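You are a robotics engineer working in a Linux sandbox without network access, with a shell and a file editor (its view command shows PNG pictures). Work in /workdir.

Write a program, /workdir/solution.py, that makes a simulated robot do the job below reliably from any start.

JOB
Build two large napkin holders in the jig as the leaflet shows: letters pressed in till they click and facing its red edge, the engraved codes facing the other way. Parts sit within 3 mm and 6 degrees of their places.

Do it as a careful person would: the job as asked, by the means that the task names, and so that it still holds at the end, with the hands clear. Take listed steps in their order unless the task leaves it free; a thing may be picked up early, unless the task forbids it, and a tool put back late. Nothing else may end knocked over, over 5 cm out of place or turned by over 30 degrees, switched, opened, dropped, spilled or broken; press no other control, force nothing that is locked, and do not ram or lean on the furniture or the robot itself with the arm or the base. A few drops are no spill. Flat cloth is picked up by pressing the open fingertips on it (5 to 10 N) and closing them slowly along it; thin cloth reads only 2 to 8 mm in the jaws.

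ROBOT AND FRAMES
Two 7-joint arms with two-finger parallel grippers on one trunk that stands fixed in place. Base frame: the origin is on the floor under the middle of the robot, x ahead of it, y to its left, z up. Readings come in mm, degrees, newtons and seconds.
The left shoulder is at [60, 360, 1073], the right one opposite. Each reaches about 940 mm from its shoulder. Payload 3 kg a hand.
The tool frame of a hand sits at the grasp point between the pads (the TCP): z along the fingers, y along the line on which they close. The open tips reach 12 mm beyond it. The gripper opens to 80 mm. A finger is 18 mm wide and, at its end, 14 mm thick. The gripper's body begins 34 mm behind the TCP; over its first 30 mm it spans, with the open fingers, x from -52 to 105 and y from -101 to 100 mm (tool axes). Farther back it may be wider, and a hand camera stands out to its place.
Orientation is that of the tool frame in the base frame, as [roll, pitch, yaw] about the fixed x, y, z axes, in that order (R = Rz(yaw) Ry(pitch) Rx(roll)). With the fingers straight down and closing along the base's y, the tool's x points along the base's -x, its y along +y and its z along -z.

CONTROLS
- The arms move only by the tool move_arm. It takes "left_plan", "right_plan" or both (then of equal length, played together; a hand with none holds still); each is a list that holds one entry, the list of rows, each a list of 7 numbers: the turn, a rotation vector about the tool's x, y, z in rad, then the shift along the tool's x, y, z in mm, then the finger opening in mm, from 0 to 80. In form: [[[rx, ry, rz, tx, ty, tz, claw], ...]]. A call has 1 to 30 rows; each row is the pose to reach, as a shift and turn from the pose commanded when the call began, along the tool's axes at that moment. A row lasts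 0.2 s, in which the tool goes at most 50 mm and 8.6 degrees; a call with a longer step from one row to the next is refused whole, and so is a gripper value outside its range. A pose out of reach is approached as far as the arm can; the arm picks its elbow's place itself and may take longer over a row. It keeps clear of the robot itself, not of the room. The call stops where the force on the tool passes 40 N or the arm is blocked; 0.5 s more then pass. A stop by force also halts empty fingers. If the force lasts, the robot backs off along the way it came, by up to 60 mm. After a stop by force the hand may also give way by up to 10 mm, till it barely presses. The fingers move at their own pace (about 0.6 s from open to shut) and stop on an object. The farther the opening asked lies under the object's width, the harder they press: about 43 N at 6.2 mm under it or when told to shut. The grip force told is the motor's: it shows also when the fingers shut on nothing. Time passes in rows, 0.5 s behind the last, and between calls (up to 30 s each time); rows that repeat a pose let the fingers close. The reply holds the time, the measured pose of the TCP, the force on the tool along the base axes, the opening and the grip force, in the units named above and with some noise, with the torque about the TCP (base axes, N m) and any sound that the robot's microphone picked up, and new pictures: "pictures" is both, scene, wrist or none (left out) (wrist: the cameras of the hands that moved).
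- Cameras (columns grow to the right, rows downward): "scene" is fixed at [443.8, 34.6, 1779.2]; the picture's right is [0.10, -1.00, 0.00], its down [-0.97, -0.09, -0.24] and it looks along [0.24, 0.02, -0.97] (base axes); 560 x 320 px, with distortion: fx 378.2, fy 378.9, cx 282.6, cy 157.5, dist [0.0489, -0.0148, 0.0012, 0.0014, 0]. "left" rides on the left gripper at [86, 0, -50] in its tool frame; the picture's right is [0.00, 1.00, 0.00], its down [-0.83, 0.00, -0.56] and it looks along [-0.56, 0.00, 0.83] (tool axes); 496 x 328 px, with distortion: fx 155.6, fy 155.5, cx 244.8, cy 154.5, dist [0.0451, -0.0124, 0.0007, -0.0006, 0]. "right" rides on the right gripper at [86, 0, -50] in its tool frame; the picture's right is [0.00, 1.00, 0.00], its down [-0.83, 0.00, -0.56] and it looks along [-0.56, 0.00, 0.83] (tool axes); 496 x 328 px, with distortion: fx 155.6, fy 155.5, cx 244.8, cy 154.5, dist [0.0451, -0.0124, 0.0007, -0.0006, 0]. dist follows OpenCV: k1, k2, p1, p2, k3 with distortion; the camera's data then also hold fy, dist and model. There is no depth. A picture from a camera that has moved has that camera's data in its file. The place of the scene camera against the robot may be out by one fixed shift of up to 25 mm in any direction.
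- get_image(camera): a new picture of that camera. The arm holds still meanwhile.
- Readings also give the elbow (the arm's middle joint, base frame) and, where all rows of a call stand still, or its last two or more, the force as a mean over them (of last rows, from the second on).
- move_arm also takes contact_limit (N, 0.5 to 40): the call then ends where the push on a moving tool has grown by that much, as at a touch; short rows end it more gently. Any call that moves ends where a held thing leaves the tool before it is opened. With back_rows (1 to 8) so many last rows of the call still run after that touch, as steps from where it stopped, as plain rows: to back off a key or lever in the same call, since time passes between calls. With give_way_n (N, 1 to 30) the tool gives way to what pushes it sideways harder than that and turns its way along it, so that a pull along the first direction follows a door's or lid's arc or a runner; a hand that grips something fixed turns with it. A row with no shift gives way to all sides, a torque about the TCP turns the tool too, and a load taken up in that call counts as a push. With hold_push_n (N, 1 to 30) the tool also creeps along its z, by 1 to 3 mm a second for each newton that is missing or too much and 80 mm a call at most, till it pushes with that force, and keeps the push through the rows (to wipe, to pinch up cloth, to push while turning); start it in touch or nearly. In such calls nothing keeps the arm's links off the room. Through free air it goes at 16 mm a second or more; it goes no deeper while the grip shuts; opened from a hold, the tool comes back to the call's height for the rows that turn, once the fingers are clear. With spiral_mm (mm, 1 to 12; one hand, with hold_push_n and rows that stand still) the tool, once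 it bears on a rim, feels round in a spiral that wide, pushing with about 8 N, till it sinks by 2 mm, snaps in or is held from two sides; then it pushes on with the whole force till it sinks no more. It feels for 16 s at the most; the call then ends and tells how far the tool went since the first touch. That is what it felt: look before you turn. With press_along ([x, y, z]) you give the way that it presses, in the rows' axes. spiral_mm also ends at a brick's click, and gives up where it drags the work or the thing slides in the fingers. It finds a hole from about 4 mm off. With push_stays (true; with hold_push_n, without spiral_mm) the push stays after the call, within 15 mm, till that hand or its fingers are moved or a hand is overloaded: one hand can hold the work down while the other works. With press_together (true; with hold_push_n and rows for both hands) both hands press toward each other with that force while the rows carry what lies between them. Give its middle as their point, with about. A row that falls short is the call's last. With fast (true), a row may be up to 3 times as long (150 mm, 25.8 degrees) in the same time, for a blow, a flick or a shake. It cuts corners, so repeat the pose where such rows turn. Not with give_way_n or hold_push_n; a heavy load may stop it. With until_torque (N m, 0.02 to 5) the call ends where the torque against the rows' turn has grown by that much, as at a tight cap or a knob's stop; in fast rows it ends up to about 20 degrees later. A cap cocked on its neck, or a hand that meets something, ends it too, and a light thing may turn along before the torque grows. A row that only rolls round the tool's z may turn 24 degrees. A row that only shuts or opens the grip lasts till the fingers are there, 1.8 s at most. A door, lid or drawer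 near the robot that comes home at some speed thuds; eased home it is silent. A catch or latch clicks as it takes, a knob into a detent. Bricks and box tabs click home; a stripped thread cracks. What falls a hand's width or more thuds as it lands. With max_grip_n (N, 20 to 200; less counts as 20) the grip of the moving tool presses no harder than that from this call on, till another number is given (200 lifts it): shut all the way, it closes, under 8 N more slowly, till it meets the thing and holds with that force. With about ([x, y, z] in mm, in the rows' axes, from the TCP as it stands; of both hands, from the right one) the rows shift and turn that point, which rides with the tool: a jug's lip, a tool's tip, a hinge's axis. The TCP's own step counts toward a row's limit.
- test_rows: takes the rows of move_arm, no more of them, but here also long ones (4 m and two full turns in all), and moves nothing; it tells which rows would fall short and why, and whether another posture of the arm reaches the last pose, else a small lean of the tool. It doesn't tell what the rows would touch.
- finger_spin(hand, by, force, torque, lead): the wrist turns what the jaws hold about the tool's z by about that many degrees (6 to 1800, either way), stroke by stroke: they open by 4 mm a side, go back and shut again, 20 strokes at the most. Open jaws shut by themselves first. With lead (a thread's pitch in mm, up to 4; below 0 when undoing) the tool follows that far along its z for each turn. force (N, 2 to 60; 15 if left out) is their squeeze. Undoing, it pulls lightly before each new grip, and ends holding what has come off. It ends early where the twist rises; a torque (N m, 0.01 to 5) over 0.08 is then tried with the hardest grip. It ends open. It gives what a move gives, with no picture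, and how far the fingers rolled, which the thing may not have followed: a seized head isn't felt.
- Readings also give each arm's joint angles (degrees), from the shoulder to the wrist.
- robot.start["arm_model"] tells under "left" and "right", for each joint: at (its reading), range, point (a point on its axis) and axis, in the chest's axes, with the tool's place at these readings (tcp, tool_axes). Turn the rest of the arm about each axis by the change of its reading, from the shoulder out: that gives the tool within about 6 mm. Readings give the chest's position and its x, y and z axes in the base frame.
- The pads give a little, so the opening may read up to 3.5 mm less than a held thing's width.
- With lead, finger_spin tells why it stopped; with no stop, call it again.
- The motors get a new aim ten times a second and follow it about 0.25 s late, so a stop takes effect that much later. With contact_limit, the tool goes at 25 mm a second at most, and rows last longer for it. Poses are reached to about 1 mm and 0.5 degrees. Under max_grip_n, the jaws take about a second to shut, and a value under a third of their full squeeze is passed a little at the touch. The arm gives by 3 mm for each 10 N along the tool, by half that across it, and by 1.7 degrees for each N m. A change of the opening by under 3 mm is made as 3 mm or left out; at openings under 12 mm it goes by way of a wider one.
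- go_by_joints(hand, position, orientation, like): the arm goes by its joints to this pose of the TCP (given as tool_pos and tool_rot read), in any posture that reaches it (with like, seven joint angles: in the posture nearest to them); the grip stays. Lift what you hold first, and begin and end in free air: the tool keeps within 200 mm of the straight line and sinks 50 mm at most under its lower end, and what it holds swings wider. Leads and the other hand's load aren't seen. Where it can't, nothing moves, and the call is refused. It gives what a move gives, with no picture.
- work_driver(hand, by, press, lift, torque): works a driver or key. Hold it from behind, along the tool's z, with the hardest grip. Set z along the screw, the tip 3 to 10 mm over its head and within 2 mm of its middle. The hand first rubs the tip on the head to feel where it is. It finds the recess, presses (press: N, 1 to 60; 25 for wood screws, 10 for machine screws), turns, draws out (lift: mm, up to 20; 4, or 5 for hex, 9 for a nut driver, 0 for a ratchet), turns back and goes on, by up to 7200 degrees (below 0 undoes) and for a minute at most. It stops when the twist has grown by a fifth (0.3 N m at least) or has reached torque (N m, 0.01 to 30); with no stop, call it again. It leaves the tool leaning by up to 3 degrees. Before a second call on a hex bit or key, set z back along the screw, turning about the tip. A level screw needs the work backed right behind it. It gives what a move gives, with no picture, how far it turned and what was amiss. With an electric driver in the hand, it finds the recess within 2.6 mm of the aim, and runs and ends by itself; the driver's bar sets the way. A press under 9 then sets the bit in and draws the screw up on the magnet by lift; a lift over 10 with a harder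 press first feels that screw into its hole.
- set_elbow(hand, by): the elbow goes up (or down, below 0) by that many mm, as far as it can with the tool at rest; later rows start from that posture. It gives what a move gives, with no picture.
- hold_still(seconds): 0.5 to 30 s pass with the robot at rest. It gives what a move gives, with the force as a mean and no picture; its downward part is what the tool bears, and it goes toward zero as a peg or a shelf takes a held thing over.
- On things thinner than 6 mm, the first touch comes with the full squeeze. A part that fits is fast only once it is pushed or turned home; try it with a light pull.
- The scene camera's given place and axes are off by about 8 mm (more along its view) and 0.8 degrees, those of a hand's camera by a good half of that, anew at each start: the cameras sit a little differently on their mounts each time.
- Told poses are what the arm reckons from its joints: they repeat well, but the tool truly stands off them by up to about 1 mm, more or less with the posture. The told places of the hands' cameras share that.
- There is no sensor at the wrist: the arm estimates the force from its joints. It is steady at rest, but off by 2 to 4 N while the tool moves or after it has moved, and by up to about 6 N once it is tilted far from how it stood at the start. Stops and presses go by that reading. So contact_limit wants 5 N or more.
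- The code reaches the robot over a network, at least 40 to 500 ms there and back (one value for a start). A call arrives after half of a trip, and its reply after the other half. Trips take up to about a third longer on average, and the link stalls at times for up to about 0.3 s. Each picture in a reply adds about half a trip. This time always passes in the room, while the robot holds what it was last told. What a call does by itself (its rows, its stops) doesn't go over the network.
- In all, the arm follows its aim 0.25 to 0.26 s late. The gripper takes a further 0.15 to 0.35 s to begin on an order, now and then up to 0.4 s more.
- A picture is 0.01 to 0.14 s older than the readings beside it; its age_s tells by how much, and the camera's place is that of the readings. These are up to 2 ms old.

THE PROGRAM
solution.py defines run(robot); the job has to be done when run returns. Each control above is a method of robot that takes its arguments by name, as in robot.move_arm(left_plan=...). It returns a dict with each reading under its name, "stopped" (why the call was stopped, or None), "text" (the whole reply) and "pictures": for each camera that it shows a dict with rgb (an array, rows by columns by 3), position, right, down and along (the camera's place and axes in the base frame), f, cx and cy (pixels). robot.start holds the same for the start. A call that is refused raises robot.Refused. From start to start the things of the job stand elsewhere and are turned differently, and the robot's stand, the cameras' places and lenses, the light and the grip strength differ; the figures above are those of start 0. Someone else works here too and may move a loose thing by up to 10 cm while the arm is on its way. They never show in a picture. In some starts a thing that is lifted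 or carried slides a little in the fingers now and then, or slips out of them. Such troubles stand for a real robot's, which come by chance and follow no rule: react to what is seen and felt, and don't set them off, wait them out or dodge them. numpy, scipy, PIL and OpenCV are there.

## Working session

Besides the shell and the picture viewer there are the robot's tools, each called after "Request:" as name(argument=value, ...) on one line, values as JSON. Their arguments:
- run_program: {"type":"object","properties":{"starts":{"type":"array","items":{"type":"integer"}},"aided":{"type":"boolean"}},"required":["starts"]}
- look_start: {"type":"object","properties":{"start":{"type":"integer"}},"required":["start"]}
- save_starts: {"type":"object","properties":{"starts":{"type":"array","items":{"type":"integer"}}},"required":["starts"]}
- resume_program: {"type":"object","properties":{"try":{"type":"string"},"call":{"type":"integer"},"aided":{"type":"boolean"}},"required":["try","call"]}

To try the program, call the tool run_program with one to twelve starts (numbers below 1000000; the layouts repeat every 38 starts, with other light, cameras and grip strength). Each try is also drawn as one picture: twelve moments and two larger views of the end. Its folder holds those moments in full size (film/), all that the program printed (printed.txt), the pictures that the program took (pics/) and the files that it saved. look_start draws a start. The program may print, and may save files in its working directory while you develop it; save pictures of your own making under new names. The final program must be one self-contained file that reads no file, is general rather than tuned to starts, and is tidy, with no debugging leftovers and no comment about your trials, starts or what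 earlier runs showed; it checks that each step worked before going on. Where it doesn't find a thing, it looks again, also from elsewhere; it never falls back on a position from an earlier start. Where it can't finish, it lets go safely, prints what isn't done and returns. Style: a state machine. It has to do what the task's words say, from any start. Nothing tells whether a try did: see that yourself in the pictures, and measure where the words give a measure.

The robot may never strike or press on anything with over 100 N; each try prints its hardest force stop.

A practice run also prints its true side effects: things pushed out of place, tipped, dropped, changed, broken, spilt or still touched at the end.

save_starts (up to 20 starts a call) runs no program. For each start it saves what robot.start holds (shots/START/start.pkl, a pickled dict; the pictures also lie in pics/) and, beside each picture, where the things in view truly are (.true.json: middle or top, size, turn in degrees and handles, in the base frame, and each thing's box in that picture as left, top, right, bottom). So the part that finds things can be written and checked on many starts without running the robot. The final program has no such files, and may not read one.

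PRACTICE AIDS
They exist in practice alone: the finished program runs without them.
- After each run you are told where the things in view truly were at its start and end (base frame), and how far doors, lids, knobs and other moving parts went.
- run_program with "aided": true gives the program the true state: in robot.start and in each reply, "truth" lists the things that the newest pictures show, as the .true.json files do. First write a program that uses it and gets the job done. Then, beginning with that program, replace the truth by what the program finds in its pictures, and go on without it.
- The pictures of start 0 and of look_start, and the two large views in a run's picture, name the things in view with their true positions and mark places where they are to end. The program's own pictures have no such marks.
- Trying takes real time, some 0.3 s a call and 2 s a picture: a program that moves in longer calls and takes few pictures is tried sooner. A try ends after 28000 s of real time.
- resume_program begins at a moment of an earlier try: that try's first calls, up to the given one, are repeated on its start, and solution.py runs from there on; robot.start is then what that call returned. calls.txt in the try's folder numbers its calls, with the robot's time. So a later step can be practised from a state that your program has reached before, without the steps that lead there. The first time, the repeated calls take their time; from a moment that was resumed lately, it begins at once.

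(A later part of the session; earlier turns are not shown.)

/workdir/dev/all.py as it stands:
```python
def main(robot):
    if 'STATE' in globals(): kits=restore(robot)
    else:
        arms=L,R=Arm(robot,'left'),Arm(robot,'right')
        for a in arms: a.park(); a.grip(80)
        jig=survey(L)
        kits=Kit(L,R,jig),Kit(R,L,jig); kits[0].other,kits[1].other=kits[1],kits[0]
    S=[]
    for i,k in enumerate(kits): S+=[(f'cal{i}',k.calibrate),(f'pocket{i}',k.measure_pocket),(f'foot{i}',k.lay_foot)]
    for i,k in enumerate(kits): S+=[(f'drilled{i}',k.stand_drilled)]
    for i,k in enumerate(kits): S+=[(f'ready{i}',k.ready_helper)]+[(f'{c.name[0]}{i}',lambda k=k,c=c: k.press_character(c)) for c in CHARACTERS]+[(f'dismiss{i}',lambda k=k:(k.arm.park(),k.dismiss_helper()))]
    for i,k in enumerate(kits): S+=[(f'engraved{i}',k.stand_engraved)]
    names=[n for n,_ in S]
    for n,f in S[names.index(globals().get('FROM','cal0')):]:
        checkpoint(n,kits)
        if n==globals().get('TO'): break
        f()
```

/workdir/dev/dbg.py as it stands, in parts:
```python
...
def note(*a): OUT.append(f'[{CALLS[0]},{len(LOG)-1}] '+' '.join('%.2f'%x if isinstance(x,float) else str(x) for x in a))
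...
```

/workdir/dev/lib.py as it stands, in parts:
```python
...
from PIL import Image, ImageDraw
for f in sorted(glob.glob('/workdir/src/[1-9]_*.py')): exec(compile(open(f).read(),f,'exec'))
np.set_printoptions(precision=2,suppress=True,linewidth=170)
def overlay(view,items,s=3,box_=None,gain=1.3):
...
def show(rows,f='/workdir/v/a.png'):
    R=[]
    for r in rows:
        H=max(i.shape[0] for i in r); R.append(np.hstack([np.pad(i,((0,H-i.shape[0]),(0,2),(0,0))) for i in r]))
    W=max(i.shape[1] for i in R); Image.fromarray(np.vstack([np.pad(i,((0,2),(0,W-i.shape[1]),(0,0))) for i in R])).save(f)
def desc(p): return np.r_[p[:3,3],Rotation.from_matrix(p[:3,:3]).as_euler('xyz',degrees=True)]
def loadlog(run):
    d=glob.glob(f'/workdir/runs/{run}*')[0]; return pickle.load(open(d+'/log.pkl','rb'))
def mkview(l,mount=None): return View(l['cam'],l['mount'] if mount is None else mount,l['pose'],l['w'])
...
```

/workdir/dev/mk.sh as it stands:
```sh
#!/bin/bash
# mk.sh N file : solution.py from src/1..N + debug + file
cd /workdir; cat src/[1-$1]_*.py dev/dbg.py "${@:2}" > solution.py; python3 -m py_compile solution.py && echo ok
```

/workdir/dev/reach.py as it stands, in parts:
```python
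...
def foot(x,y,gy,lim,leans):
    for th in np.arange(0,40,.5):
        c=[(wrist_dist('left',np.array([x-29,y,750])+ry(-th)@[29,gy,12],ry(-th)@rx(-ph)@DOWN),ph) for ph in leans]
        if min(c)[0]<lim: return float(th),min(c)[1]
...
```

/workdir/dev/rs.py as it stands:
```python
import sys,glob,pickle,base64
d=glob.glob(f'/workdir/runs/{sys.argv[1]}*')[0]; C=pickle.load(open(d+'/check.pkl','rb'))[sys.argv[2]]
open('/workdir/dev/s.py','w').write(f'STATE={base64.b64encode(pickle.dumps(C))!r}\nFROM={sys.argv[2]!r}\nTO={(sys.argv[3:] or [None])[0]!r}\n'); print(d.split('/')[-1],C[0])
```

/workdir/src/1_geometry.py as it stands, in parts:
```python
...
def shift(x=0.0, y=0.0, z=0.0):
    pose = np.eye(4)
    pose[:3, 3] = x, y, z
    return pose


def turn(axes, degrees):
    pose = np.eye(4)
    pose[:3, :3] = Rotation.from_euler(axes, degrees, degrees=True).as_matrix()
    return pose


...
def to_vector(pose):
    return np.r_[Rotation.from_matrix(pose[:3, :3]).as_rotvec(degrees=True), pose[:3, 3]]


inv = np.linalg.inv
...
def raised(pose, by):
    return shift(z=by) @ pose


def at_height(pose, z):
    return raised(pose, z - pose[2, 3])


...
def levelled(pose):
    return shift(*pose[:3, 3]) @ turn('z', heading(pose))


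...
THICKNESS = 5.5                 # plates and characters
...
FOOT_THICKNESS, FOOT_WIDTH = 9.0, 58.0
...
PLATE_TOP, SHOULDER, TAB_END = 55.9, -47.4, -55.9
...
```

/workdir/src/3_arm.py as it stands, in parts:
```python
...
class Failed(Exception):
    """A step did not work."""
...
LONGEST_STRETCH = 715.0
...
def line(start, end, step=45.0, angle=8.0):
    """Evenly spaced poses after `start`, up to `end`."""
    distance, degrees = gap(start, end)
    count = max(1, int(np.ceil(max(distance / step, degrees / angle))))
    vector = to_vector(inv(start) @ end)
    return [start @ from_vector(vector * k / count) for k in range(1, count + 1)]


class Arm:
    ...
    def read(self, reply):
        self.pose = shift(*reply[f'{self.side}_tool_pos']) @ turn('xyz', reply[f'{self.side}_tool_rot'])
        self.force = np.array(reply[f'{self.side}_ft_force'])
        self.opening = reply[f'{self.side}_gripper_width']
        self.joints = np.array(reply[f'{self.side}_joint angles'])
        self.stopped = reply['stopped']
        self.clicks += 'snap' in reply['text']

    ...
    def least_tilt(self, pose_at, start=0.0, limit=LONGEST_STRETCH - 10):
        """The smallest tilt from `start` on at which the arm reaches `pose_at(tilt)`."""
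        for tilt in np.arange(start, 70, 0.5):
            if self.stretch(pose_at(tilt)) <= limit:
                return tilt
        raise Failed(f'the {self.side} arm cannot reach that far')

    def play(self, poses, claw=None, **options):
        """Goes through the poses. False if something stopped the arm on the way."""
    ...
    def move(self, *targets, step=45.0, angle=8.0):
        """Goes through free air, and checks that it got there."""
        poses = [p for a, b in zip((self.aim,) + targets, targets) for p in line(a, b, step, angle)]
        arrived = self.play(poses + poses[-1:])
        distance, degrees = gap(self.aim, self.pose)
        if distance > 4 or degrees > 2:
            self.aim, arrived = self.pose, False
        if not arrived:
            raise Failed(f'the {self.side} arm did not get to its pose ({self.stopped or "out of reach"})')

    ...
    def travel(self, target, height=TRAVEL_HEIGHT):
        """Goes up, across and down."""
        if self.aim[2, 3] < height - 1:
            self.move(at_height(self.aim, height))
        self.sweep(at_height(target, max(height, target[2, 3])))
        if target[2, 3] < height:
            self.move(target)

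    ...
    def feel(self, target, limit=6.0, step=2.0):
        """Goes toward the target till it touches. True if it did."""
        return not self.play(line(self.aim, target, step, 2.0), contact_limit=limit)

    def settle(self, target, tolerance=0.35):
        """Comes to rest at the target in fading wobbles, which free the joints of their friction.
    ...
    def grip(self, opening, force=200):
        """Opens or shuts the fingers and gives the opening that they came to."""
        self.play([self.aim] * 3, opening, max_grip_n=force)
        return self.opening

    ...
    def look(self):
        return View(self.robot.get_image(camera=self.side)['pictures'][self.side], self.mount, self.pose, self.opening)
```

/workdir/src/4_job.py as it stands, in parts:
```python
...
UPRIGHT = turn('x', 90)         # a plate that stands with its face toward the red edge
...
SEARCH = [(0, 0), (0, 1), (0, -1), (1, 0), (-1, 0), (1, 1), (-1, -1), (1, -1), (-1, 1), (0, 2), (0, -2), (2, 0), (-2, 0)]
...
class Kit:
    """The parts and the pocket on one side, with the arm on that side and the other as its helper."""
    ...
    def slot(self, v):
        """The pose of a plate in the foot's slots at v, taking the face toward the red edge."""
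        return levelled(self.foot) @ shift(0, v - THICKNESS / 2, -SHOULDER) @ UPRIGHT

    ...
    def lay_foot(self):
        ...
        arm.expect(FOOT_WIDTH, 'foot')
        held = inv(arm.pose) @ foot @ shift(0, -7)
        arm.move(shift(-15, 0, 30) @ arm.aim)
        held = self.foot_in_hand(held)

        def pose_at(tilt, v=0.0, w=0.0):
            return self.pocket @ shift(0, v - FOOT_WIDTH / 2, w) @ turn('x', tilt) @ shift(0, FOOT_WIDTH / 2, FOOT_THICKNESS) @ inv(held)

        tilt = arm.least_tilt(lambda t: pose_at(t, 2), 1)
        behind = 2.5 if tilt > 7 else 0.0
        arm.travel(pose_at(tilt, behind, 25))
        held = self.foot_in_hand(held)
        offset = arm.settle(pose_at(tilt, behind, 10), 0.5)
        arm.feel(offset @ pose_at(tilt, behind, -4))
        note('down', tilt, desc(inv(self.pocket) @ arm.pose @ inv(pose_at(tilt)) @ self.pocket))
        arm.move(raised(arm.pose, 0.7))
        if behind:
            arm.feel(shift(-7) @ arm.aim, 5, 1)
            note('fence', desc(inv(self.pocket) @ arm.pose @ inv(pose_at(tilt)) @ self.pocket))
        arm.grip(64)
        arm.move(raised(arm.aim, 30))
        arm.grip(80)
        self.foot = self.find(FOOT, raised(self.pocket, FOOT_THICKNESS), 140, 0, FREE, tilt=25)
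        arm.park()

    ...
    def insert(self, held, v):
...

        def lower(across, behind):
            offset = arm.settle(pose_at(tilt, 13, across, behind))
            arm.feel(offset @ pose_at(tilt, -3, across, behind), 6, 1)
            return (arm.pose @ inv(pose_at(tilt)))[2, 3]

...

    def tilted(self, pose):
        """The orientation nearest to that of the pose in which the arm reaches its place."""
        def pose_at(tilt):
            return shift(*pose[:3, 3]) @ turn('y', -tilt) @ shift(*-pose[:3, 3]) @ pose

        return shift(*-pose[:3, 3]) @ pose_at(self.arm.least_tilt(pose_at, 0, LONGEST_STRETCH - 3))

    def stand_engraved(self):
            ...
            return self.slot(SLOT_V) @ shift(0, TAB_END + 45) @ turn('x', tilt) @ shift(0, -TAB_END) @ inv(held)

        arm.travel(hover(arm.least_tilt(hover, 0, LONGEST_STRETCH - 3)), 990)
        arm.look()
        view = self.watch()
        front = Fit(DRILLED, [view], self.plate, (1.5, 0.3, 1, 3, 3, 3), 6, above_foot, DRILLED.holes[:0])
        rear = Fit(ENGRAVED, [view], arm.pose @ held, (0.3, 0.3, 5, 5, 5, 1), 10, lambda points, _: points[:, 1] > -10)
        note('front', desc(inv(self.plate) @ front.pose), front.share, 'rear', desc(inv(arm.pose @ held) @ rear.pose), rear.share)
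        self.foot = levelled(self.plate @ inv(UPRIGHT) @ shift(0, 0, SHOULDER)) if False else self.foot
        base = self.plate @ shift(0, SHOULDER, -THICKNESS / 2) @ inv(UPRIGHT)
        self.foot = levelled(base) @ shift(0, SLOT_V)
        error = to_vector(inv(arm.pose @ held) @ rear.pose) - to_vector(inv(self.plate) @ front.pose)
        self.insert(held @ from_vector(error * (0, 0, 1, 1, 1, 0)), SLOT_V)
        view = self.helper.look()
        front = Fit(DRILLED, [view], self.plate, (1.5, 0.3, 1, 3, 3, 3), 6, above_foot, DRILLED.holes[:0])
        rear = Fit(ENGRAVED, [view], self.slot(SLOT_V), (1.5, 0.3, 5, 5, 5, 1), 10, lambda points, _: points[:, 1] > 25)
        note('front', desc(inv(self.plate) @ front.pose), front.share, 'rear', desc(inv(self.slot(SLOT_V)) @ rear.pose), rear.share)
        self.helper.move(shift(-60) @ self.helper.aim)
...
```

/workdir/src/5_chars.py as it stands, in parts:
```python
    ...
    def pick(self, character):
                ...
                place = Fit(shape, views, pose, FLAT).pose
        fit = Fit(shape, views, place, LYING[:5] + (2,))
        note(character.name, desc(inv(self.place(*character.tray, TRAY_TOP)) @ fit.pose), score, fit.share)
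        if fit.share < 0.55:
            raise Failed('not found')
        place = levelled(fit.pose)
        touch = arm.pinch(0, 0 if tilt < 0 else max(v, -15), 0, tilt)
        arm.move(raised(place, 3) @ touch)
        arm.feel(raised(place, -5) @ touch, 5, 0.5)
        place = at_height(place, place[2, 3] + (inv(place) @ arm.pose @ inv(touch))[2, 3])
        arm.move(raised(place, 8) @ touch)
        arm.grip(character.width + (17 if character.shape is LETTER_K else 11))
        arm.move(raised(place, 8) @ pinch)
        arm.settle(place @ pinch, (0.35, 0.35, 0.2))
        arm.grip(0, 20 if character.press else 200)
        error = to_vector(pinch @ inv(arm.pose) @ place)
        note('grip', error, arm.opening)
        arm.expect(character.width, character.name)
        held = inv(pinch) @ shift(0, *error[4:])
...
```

```bash
cd /workdir && ls /tmp/src_old; grep -n "def insert" -A45 /tmp/src_old/4_job.py | head -90; grep -n "def feel" -A12 /tmp/src_old/3_arm.py; python3 - <<'E'
exec(open('dev/lib.py').read())
L=loadlog('035_start36')
for i in (41,42,47,48,49,50):
    print(i,L[i]['side'],[(t['name'][6:],t['centre'],t['yaw'],t['tilt']) for t in L[i]['truth'] if 'drilled' in t['name'] or 'foot' in t['name']])
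print(L[41]['truth'][0])
E
```

```text
1_geometry.py
2_vision.py
3_arm.py
4_job.py
137:    def insert(self, shape, held, v):
138-        arm, helper = self.arm, self.helper
139-        helper.park(); helper.grip(80)
140-        seat = levelled(self.foot) @ shift(0, v - THICKNESS / 2, -SHOULDER) @ UPRIGHT
141-        arm.travel(raised(seat, 22) @ inv(held), 1010)
142-        say(arm, 'hover')
143-        arm.look()
144-        helper.travel(helper.over(seat @ inv(UPRIGHT) @ shift(-self.out * 20, 0, -10), 200, 0, 60, 15))
145-        view = helper.look()
146-        plate, foot = fit_drilled(view, arm.pose @ held), Fit(FOOT, [view], self.foot, LYING, 6)
147-        print('plate', desc(inv(arm.pose @ held) @ plate.pose), plate.share, plate.holes, 'foot', desc(inv(self.foot) @ foot.pose), foot.share)
148-        error = to_vector(inv(arm.pose @ held) @ self.foot @ inv(foot.pose) @ plate.pose)
149-        held = held @ from_vector(error * (0, 0, 1, 1, 1, 0))
150-        arm.settle(raised(seat, 12) @ inv(held))
151-        F0 = arm.force
152-        for z in np.arange(10, -12, -1.5):
153-            arm.play([raised(seat, z) @ inv(held)] * 3)
154-            print('  ', z, desc(inv(seat) @ arm.pose @ held), arm.force - F0, extra(arm.text))
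155-            if (arm.force - F0)[2] > 10:
156-                break
157-        helper.look()
158-        arm.move(raised(arm.pose, 0.2))
159-        arm.grip(20)
160-        arm.move(arm.aim @ shift(0, 0, -50))
161-        view = helper.look()
162-        plate, foot = fit_drilled(view, seat), Fit(FOOT, [view], self.foot, LYING, 6)
163-        print('standing', desc(inv(foot.pose) @ plate.pose), plate.share, plate.holes, foot.share)
164-        helper.park(); arm.park(); arm.grip(80)
165-
166-
167-CALIBRATION_VIEWS = [(105, 200, 0, 20), (150, 110, 0, 20), (55, 110, 0, 20), (105, 120, 0, -5), (105, 130, 0, 45),
168-                     (105, 120, 45, 10), (105, 120, 90, 0, -15), (105, 120, 90, 0, 15), (105, 120, 135, 0),
169-                     (135, 110, 180, -10), (75, 110, 180, -10)]
170-
171-
172-def survey(arm):
173-    arm.travel(shift(560, 60 * arm.sign, 1000) @ AHEAD @ arm.hand(0, 25))
174-    view = arm.look()
175-    pose = view.search(RED_EDGE, shift(730, 0, 748) @ AHEAD, 200, (-6, -3, 0, 3, 6), 0.5)[0][1]
176-    return Fit(RED_EDGE, [view], pose, FLAT).pose @ shift(0, 46.4)
131:    def feel(self, target, limit=6.0, step=2.0):
132-        """Goes toward the target till it touches. True if it did."""
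133-        return not self.play(line(self.aim, target, step, 2.0), contact_limit=limit)
134-
135-    def settle(self, target):
136-        """Comes to rest at the target in a fading wobble, which frees the joints of their friction."""
137-        wobble = [target @ shift(*(2.0 * (1 - k / 12) * np.array([np.cos(2.1 * k), np.sin(2.1 * k), (-1) ** k]))) for k in range(12)]
138-        self.move(*wobble, target)
139-
140-    def grip(self, opening, force=200):
141-        """Opens or shuts the fingers and gives the opening that they came to."""
142-        self.play([self.aim] * 3, [opening] * 3, max_grip_n=force)
143-        return self.openingTraceback (most recent call last):
  File "<stdin>", line 1, in <module>
  File "<string>", line 3, in <module>
  File "/workdir/src/5_chars.py", line 4
    def backing(self, behind=0.0):
IndentationError: unexpected indent
```

```bash
cd /workdir && python3 - <<'E'
p='dev/lib.py'; s=open(p).read()
s=s.replace("for f in sorted(glob.glob('/workdir/src/[1-9]_*.py')): exec(compile(open(f).read(),f,'exec'))","exec(''.join(open(f).read() for f in sorted(glob.glob('/workdir/src/[1-9]_*.py'))))")
open(p,'w').write(s)
E
python3 - <<'E'
exec(open('dev/lib.py').read())
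L=loadlog('035_start36')
for i in (41,42,47,48,49,50):
    print(i,L[i]['side'],[(t['name'][6:],t['centre'],t['yaw'],t['tilt']) for t in L[i]['truth'] if 'drilled' in t['name'] or 'foot' in t['name']])
print(L[41]['truth'][0])
show([[overlay(mkview(L[41]),[],2),overlay(mkview(L[47]),[],2)]])
E
cat > dev/x1.py <<'E'
def insert(self, held, v):
    arm = self.arm
    def pose_at(tilt, height=0.0, across=0.0, behind=0.0):
        tabs = shift(0, TAB_END, -THICKNESS / 2)
        return self.slot(v) @ shift(across, height, -behind) @ tabs @ turn('x', tilt) @ inv(tabs) @ inv(held)
    tilt = arm.least_tilt(pose_at, 0, LONGEST_STRETCH - 3)
    arm.move(pose_at(tilt, 16))
    off=arm.settle(pose_at(tilt, 10.5))
    def st(tag):
        note(tag, desc(inv(self.slot(v)) @ arm.pose @ held), arm.force, arm.stopped, [(t['centre'],t['yaw'],t['tilt']) for t in self.helper.look().truth if ('drilled' in t['name'] or 'foot' in t['name']) and abs(t['centre'][1]-self.foot[1,3])<30])
    st('above')
    down=inv(arm.aim)[:3,:3]@np.array([0,0,-1.])
    r=arm.play([arm.aim]*3, hold_push_n=15, spiral_mm=3, press_along=down.tolist())
    note(arm.robot.last['text'])
    st('spiral')
    arm.aim=arm.pose
    arm.grip(14)
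    st('open')
    arm.move(arm.aim @ shift(0, 0, -50))
Kit.insert=insert
E
python3 dev/rs.py 035_start36 drilled0 ready0; dev/mk.sh 5 dev/s.py dev/x1.py dev/all.py
```

```text
41 right [('slotted foot', [705.0, 50.0, 753.0], -90.0, 0), ('drilled plate', [728.0, 270.0, 797.0], -90.0, 0), ('slotted foot', [705.0, -140.0, 753.0], -90.0, 0), ('drilled plate', [684.0, 49.0, 827.0], -90.0, 90)]
42 right [('slotted foot', [705.0, 50.0, 753.0], -90.0, 0), ('drilled plate', [728.0, 270.0, 797.0], -90.0, 0), ('slotted foot', [705.0, -140.0, 753.0], -90.0, 0), ('drilled plate', [625.0, 50.0, 762.0], -90.0, 178)]
47 left [('slotted foot', [705.0, 50.0, 753.0], -90.0, 0), ('drilled plate', [683.0, -139.0, 826.0], -91.0, 89), ('slotted foot', [705.0, -140.0, 753.0], -90.0, 0), ('drilled plate', [625.0, 50.0, 762.0], -90.0, 178)]
48 left [('slotted foot', [705.0, 50.0, 753.0], -90.0, 0), ('drilled plate', [682.0, -139.0, 805.0], -90.0, 90), ('slotted foot', [705.0, -140.0, 753.0], -90.0, 0), ('drilled plate', [625.0, 50.0, 762.0], -90.0, 178)]
49 left [('slotted foot', [705.0, 50.0, 753.0], -90.0, 0), ('drilled plate', [682.0, -139.0, 805.0], -90.0, 90), ('slotted foot', [705.0, -140.0, 753.0], -90.0, 0), ('drilled plate', [625.0, 50.0, 762.0], -90.0, 178)]
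50 left [('slotted foot', [705.0, 50.0, 753.0], -90.0, 0), ('drilled plate', [682.0, -139.0, 805.0], -90.0, 90), ('slotted foot', [705.0, -140.0, 753.0], -90.0, 0), ('drilled plate', [625.0, 50.0, 762.0], -90.0, 178)]
{'name': 'large slotted foot', 'centre': [705.0, 50.0, 753.0], 'size': [150.0, 58.0, 9.0], 'yaw': -90.0, 'tilt': 0, 'foot_top_z': [749.0, 758.0]}
035_start36 134
ok
```

Request:
resume_program(try="035_start36", call=134, aided=true)

```text
start 36: the program ran to its end; ended at 329 s after 50 calls; force stops 0; side effects: none; picture: runs/036_start36/film.png
truly, at the start (base frame, mm): large slotted foot middle [505.0, 270.0, 758.0], turned -90.0 degrees; large engraved plate middle [595.0, 270.0, 804.0], turned -90.0 degrees; large drilled plate middle [728.0, 270.0, 797.0], turned -90.0 degrees; large slotted foot middle [505.0, -360.0, 758.0], turned -90.0 degrees; large engraved plate middle [595.0, -360.0, 804.0], turned -90.0 degrees; large drilled plate middle [728.0, -360.0, 797.0], turned -90.0 degrees; large letter k middle [576.0, 96.0, 755.0], turned -90.0 degrees; large letter n middle [576.0, 24.0, 755.0], turned -90.0 degrees; large digit eight middle [508.0, 60.0, 755.0], turned -90.0 degrees; large digit five middle [508.0, 112.0, 755.0], turned -90.0 degrees; large digit eight middle [508.0, 8.0, 755.0], turned -90.0 degrees; large letter k middle [576.0, -186.0, 755.0], turned -90.0 degrees; large letter n middle [576.0, -114.0, 755.0], turned -90.0 degrees; large digit eight middle [508.0, -98.0, 755.0], turned -90.0 degrees; large digit five middle [508.0, -202.0, 755.0], turned -90.0 degrees; large digit eight middle [508.0, -150.0, 755.0], turned -90.0 degrees
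truly, at the end (base frame, mm): large slotted foot middle [705.0, 51.0, 753.0], turned -90.0 degrees; large engraved plate middle [595.0, 270.0, 804.0], turned -90.0 degrees; large drilled plate middle [728.0, 270.0, 797.0], turned -90.0 degrees; large slotted foot middle [705.0, -140.0, 753.0], turned -90.0 degrees; large engraved plate middle [595.0, -360.0, 804.0], turned -90.0 degrees; large drilled plate middle [683.0, 51.0, 805.0], turned -90.0 degrees; large letter k middle [576.0, 96.0, 755.0], turned -90.0 degrees; large letter n middle [576.0, 24.0, 755.0], turned -90.0 degrees; large digit eight middle [508.0, 60.0, 755.0], turned -90.0 degrees; large digit five middle [508.0, 112.0, 755.0], turned -90.0 degrees; large digit eight middle [508.0, 8.0, 755.0], turned -90.0 degrees; large letter k middle [576.0, -186.0, 755.0], turned -90.0 degrees; large letter n middle [576.0, -114.0, 755.0], turned -90.0 degrees; large digit eight middle [508.0, -98.0, 755.0], turned -90.0 degrees; large digit five middle [508.0, -202.0, 755.0], turned -90.0 degrees; large digit eight middle [508.0, -150.0, 755.0], turned -90.0 degrees
[177,8] standing [ -0.23 -25.05  47.09  90.37  -0.26   0.21] 0.65 10 0.26
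[184,8] MOVE FAILED target [ 430.  370. 1000.  180.    0.   45.] at [432.1 372.  996.  180.    0.   44.8] q [  34.4  -30.6  -37.2  155.4  -22.9   52.2 -119.5]
[184,8] FAILED the left arm did not get to its pose (out of reach)
```

```bash
cd /workdir && cat $(ls -d runs/* | tail -1)/notes.txt
```

```text
[134,-1] == drilled0
[137,0] find [-0.67 -0.59 -0.1  -0.02  0.08  0.04] 0.79 0.95 10
[144,1] held [ 0.78 -0.61 -0.2   0.1   0.28  0.37] 0.63 8
[150,2] held [ 0.45  0.19 -0.14 -0.2  -0.38 -0.01] 0.22 8
[157,3] held [-0.22 -0.53  1.49 -0.21 -0.59  0.04] 0.09 9
[166,4] plate [-0.72  0.29 -0.78  0.11  0.94 -0.07] 0.49 10 foot [-1.01 -0.9  -0.46  0.07 -0.03  0.43] 0.49
[171,5] above [-0.3  10.55  0.47 -0.27 -0.2  -0.06] [-1.3  0.   1.1] None [([705.0, 50.0, 753.0], -90.0, 0), ([684.0, 50.0, 816.0], -90.0, 90)]
[172,5]   ! move_arm the left tool went since the first touch: [0.5, 1.3, -0.6]
[172,5] time_s: 307.5
left_tool_pos: [684.3, 100.3, 847.6]
left_tool_rot: [-180.0, 35.3, 90.6]
left_ft_force: [-3.3, 1.0, 8.0]
left_mean force: [-2.0, -0.23, 8.61]
left_ft_torque: [0.0, 0.11, -0.09]
left_gripper_width: 5.2
left_gripper_force: 31.0
left_joint angles: [41.2, 41.4, -28.6, 100.7, 71.8, 54.6, -120.2]
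left_elbow: [284.0, 216.0, 1261.9]
right_tool_pos: [553.3, -6.0, 845.9]
right_tool_rot: [-164.8, -59.5, -0.3]
right_ft_force: [-4.0, -0.8, 3.1]
right_mean force: [-3.75, -0.74, 3.82]
right_ft_torque: [0.1, 0.04, -0.03]
right_gripper_width: 40.2
right_gripper_force: 0.1
right_joint angles: [27.9, 26.4, 10.1, 126.3, -147.1, 37.5, -12.5]
right_elbow: [241.9, -248.0, 1320.0]
left joints allow a turn about the tool's z of: [90.0, -240.0]
the left tool went since the first touch: [0.5, 1.3, -0.6]
chest position: [-0.1, 0.1, 1073.1]
chest axes: [[1.0, 0.0, 0.0002], [0.0, 1.0, 0.0], [-0.0002, 0.0, 1.0]]
[173,6] spiral [-1.39 -0.57 -0.66 -0.19  0.36  0.04] [-3.3  1.   8. ] None [([705.0, 51.0, 754.0], -90.0, 0), ([684.0, 51.0, 806.0], -90.0, 89)]
[175,7] open [-1.28 -0.55  0.13 -0.35  0.04 -0.06] [-1.3  0.9  1.4] None [([705.0, 51.0, 753.0], -90.0, 0), ([683.0, 51.0, 805.0], -90.0, 90)]
[177,8] standing [ -0.23 -25.05  47.09  90.37  -0.26   0.21] 0.65 10 0.26
[184,8] MOVE FAILED target [ 430.  370. 1000.  180.    0.   45.] at [432.1 372.  996.  180.    0.   44.8] q [  34.4  -30.6  -37.2  155.4  -22.9   52.2 -119.5]
[184,8] FAILED the left arm did not get to its pose (out of reach)
```

View /workdir/v/a.png

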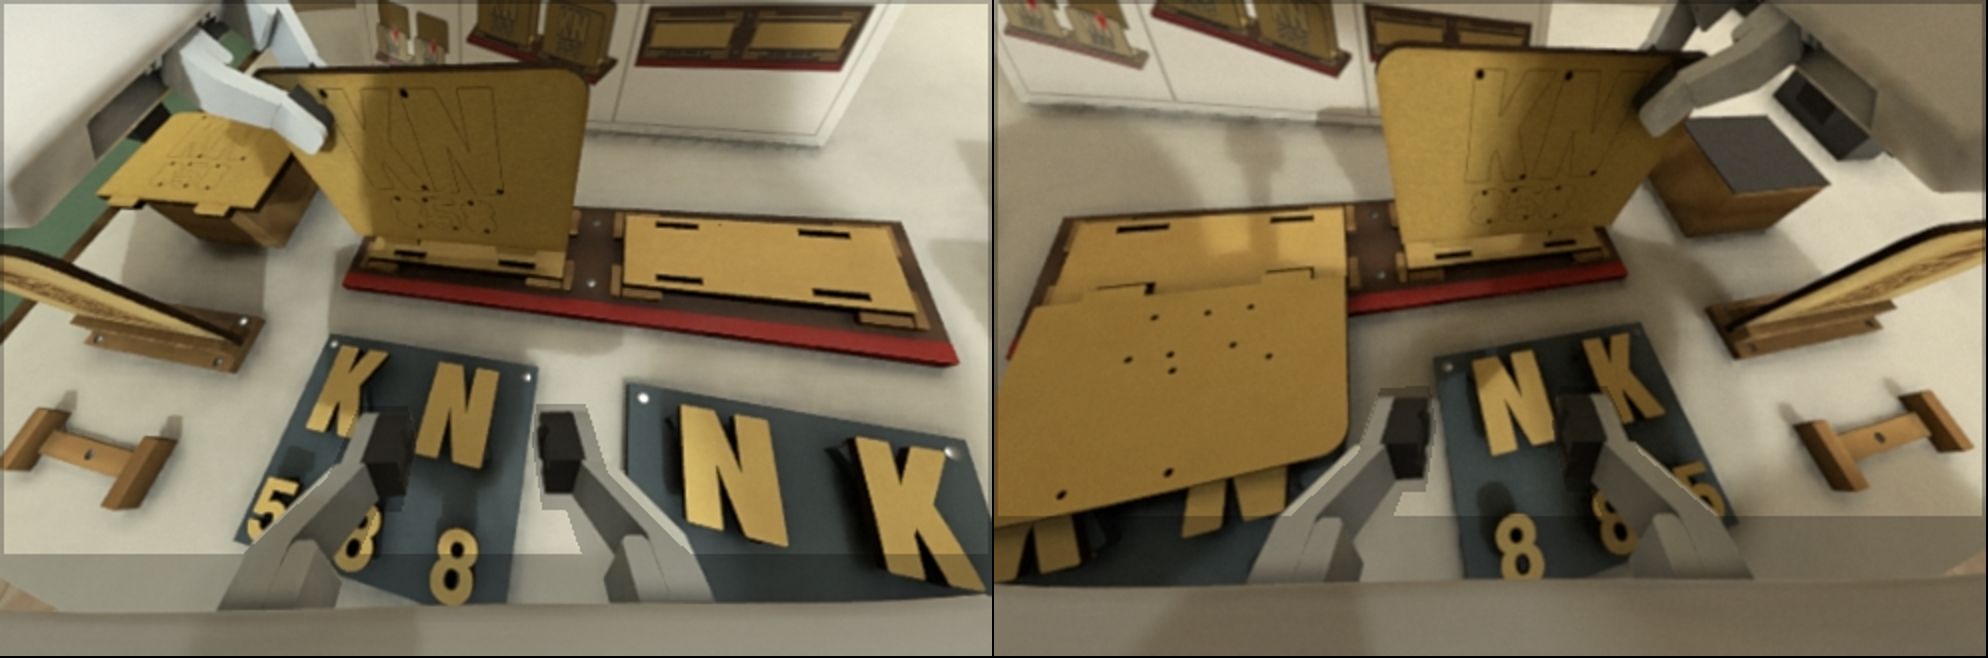

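```bash
cd /workdir && cat dev/c1.py | head -120; python3 - <<'E'
p='src/3_arm.py'; s=open(p).read()
a=s.index("    def feel("); b=s.index("    def settle(")
s=s[:a]+'''    def lean(self, target, step=1.5):
        """Goes toward a target that lies a little inside something. Gives the pose at which it rests."""
        self.play(line(self.aim, target, step, 2.0) + [target] * 2)
        return self.pose

    def spiral(self, direction, force, width):
        """Pushes the held thing that way and feels round till it has sunk into its holes."""
        along = (self.aim[:3, :3].T @ direction).tolist()
        self.play([self.aim] * 3, hold_push_n=force, spiral_mm=width, press_along=along)
        self.aim = shift(*(self.pose - self.aim)[:3, 3]) @ self.aim

'''+s[b:]
s=s.replace("distance > 4 or degrees > 2","distance > 8 or degrees > 3")
open(p,'w').write(s)

p='src/4_job.py'; s=open(p).read()
a=s.index("        offset = arm.settle(pose_at(tilt, behind, 10), 0.5)"); b=s.index("        arm.grip(64)")
s=s[:a]+'''        for u, v in 1.2 * np.array([(0, 0), (1, 0), (-1, 0), (0, 1), (0, -1), (1, 1), (-1, -1), (1, -1), (-1, 1)]):
            offset = arm.settle(pose_at(tilt, u, v + behind, 9), 0.5)
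            height = (arm.lean(offset @ pose_at(tilt, u, v + behind, -2)) @ inv(pose_at(tilt)))[2, 3]
            note('down', tilt, u, v, desc(inv(self.pocket) @ arm.pose @ inv(pose_at(tilt)) @ self.pocket), arm.force)
            if height < 2.5:
                break
        else:
            raise Failed('the foot did not go between the fences')
        arm.lean(offset @ pose_at(tilt, u, v + behind, height))
        if behind:
            arm.lean(offset @ pose_at(tilt, u, -2, height), 1)
            note('fence', desc(inv(self.pocket) @ arm.pose @ inv(pose_at(tilt)) @ self.pocket), arm.force)
            arm.lean(shift(*(arm.pose - arm.aim)[:3, 3]) @ arm.aim)
            note('fence', desc(inv(self.pocket) @ arm.pose @ inv(pose_at(tilt)) @ self.pocket), arm.force)
'''+s[b:]
s=s.replace("""        def pose_at(tilt, v=0.0, w=0.0):
            return self.pocket @ shift(0, v - FOOT_WIDTH / 2, w)""","""        def pose_at(tilt, u=0.0, v=0.0, w=0.0):
            return self.pocket @ shift(u, v - FOOT_WIDTH / 2, w)""")
s=s.replace("lambda t: pose_at(t, 2), 1)","lambda t: pose_at(t, 0, 2), 1)").replace("arm.travel(pose_at(tilt, behind, 25))","arm.travel(pose_at(tilt, 0, behind, 25))")
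a=s.index("        def lower(across, behind):"); b=s.index("    def tilted(")
s=s[:a]+'''        tilt = arm.least_tilt(pose_at, 0, LONGEST_STRETCH - 3)
        for across, behind in 1.5 * np.array(SEARCH[:5]):
            arm.move(pose_at(tilt, 16, across, behind))
            arm.settle(pose_at(tilt, 11, across, behind))
            arm.spiral((0, 0, -1), 15, 3)
            height = (arm.pose @ inv(pose_at(tilt)))[2, 3]
            note('insert', tilt, across, behind, desc(inv(self.slot(v)) @ arm.pose @ held), arm.force)
            if height < 4:
                break
        else:
            raise Failed('the tabs did not find their slots')
        arm.grip(14)
        if tilt:
            upright = pose_at(0, height, across, behind)
            arm.move(shift(*upright[:3, 3]) @ self.tilted(upright), step=3)
        arm.move(arm.aim @ shift(0, 0, -50))
        note('aim', to_vector(inv(arm.aim) @ arm.pose))

'''+s[b:]
s=s.replace("""        self.foot = levelled(self.plate @ inv(UPRIGHT) @ shift(0, 0, SHOULDER)) if False else self.foot
""","")
open(p,'w').write(s)

p='src/5_chars.py'; s=open(p).read()
s=s.replace("""        arm.feel(raised(place, -5) @ touch, 5, 0.5)
        place = at_height(place, place[2, 3] + (inv(place) @ arm.pose @ inv(touch))[2, 3])
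""","""        arm.lean(raised(place, -2.5) @ touch, 1)
        note('touch', (inv(place) @ arm.pose @ inv(touch))[2, 3], arm.force)
        place = at_height(place, (arm.pose @ inv(touch))[2, 3])
""")
open(p,'w').write(s)
E
dev/mk.sh 5 dev/all.py
```

```text
def setup(robot):
    arms=L,R=Arm(robot,'left'),Arm(robot,'right')
    kits=[Kit(a,b,np.array(s[1])) for (a,b),s in zip(((L,R),(R,L)),STATE)]
    kits[0].other,kits[1].other=kits[1],kits[0]
    for k,s in zip(kits,STATE):
        k.arm.mount,k.jig,k.pocket,k.foot=[np.array(m) for m in s[:4]]
        k.arm.claw=80.0 if k.arm.opening>78 else k.arm.opening
        k.plate=levelled(k.foot)@shift(0,-SLOT_V-THICKNESS/2,-SHOULDER)@UPRIGHT
        k.done=[]; k.back=-2.5
    return kits
SEATS=dict(K=(-20.32,24.74),N=(19.27,24.47),f=(-0.73,-20.9),l=(-23.12,-20.84),r=(21.9,-20.84))
SHAPES=dict(K=LETTER_K,N=LETTER_N,f=DIGIT_5,l=DIGIT_8,r=DIGIT_8)
TRAY=dict(K=(141,-129.5),N=(69,-129.5),f=(157,-197.5),l=(105,-197.5),r=(53,-197.5))
HOLES=dict(K=(0,1),N=(2,3),l=(4,5),f=(6,7),r=(8,9))
GR=dict(l=(0,9,5.0,-28,30),r=(0,9,5.0,-28,30),f=(0,1,1.3,-30,30),K=(-3.95,-6.4,4.5,9,44),N=(0,-23,1.3,1,48))
PITCH=dict(l=0.5,r=0.5,f=2.5,K=0.5,N=1.5)
PRESS=dict(l=(4,-32),r=(4,-32),f=(1,-30),K=(-2,5),N=(-2,5))
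def tipgrip(arm,u,v,d,t): return by_corner(shift(u,v,-d)@arm.hand(0,t),1 if t<0 else -1)
def fork(k):
    u=to_vector(inv(k.pocket)@k.plate)[3]
    return k.pocket@shift(u-k.out*67,1.5-SLOT_V+THICKNESS/2,FOOT_THICKNESS-SHOULDER+46.5)@turn('z',-k.out*67)@turn('x',42)@turn('xz',(180,90))@shift(0,-k.arm.sign*(8-3.1),-12)
def prepare(k):
    h=k.helper
    k.standby=shift(0,k.out*120,90)@fork(k)
    h.travel(shift(*at_height(k.standby,980)[:3,3])@AHEAD@shift(0,-100)@h.hand(270),960); h.travel(k.standby,930)
    h.grip(16); say(h,'standby')
def hold(k):
    h=k.helper; pose=shift(k.back,0,0)@fork(k)
    near=shift(4,0,0)@pose
    h.move(shift(0,k.out*25,45)@near,near@shift(0,0,-20)); h.move(near); h.move(pose,step=1); say(h,'fork')
def unhold(k):
    h=k.helper; pose=shift(2,0,0)@h.aim
    h.move(pose,pose@shift(0,0,-20),shift(0,k.out*25,45)@pose,k.standby)
def exact(a,target,tol=0.3):
    a.settle(target)
    for _ in range(4):
        e=a.pose[:3,3]-target[:3,3]
        if np.linalg.norm(e)<tol: break
        a.play([shift(*-e*0.8)@a.aim]*3)
    return a.aim@inv(target)
def pick(k,c):
    a=k.arm; u,v,d,t,opening=GR[c]; g=tipgrip(a,u,v,d,t); force=200 if d>2 else 20
    place=k.place(*TRAY[c],12.3)
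    a.grip(0)
    def lookfrom(p,dv,w):
        cam=(g@shift(86,0,-50))[:3,3]
        return p@shift(-cam[0],dv-cam[1],w-cam[2])@g
    P=[(32,62),(75,62)] if t<0 else [(0,125),(45,110)]
    a.travel(lookfrom(place,*P[0]),900 if a.aim[2,3]>880 else 0)
    v0=a.look(); f0=Fit(SHAPES[c],[v0],v0.search(SHAPES[c],place,12,(-6,0,6),2.0)[0][1],FLAT)
    a.move(lookfrom(f0.pose,*P[1]))
    v1=a.look(); f1=Fit(SHAPES[c],[v1],f0.pose,FLAT); f=Fit(SHAPES[c],[v0,v1],f0.pose,LYING[:5]+(2,))
    print('char',c,desc(inv(place)@f0.pose)[[0,1,5]],desc(inv(place)@f1.pose)[[0,1,5]],desc(inv(place)@f.pose),round(f.share,2))
    char=levelled(f.pose)
    tg=tipgrip(a,0,0 if t<0 else v,0,t)
    a.move(char@shift(0,0,3)@tg); a.feel(char@shift(0,0,-5)@tg,5,0.5); dz=(inv(char)@a.pose@inv(tg))[2,3]
    a.move(char@shift(0,0,6)@tg); a.grip(opening)
    a.move(char@shift(0,0,8)@g); exact(a,raised(char,dz)@g)
    a.grip(0,force); held=inv(a.pose)@raised(char,dz); e=to_vector(g@held); print('touch %.2f'%dz,'grip',e,a.opening)
    held=inv(g)@shift(0,e[4],e[5])
    a.move(raised(a.aim,30))
    if t>0:
        f=Fit(SHAPES[c],[a.look()],a.pose@held,FLAT); print('in hand',to_vector(inv(a.pose@held)@f.pose),f.share,a.opening)
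    else: a.look()
    return held
def plate_fit(k,view,reach=4.0):
    holes=DRILLED.holes[[i for c in HOLES if c not in k.done for i in HOLES[c]]]
    return Fit(DRILLED,[view],k.plate,(1.5,0.15,1,2,1,2),reach,holes=holes)
def rel(k): return to_vector(inv(k.pocket@shift(0,-SLOT_V-THICKNESS/2,FOOT_THICKNESS-SHOULDER)@UPRIGHT)@k.plate)
def refit(k,reach=4.0):
    v=k.arm.look(); f=plate_fit(k,v,reach); k.plate=f.pose
    print('plate',v.idx,rel(k),f.holes,round(f.share,2),[(t['centre'],t['yaw'],t['tilt']) for t in v.truth if 'drilled' in t['name'] and abs(t['centre'][1]-k.plate[1,3])<30])
def sight(k,c,held):
    a=k.arm
    def at(w,du=0,dv=0): return k.plate@shift(*SEATS[c])@shift(du,dv,w)@shift(0,GR[c][1])@turn('x',-PITCH[c])@shift(0,-GR[c][1])@inv(held)
    a.reach_ahead(); a.travel(at_height(at(80),900),900); a.move(at(80))
    refit(k,6)
    a.move(at(50))
    hold(k)
    refit(k)
    if not k.done:
        k.back+=np.clip(rel(k)[0],0,2)*1.7; k.helper.move(shift(k.back,0,0)@fork(k),step=1); print('back',k.back)
    a.move(at(35))
    refit(k)
    return at
def steps(k,c,held,at,ws,off,look=False,limit=30,F0=None):
    a=k.arm; F0=a.force if F0 is None else F0; h0=a.oth; out=[]
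    for w in ws:
        a.play([off@at(w)]*3)
        out.append('%.1f:%.1f/%.0f/%.0f'%(w,desc(inv(k.plate@shift(*SEATS[c]))@a.pose@held)[2],(F0-a.force)[0],(a.oth-h0)[3]))
        if a.stopped or 'snap' in a.text or (F0-a.force)[0]>limit: break
    v=a.look(); p=plate_fit(k,v).pose
    print('  ',*out,'| now',v.idx,desc(inv(p@shift(*SEATS[c]))@a.pose@held).round(1),a.opening,extra(a.text)[:40])
    return 'snap' in a.text,w
def truth(v,names=('digit','letter')): return [(t['name'][-5:],t['centre'],t['yaw'],t['tilt']) for t in v.truth if any(n in t['name'] for n in names) and t['centre'][2]>765]
def put(k,c):
    a=k.arm; deep=GR[c][2]>2
    held=pick(k,c)
    at=sight(k,c,held)
    off=exact(a,at(12)); F0=a.force
    snapped,w=steps(k,c,held,at,np.arange(10,-6,-1.0),off,True,6)
    if deep and not snapped: snapped,w=steps(k,c,held,at,np.arange(w-1.5,-18,-1.5),off,False,24,F0)
    if deep:
        a.feel(off@at(w+(F0-a.force)[0]*0.55-2),40,2)
    a.grip(a.opening+(8 if deep else 4))
    a.move(shift(-14 if deep else -6,0,0)@a.aim)
    if not snapped:
        g=tipgrip(a,0,PRESS[c][0],0,PRESS[c][1]); pat=lambda w: k.plate@shift(*SEATS[c],w)@g
        a.play(line(a.aim,pat(10),10,3)+[pat(10)]*3,[0]*(3+len(line(a.aim,pat(10),10,3))),max_grip_n=200); print(a.opening,truth(a.look()))
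        snapped,w=steps(k,c,inv(g),pat,np.arange(6,-18,-1.5),np.eye(4),False,30)
        a.move(pat(10),step=4)
    a.move(at(45)); unhold(k); k.done.append(c); print(c,snapped,truth(a.look()))
    a.move(at(70)); a.reach_down()
ok
```

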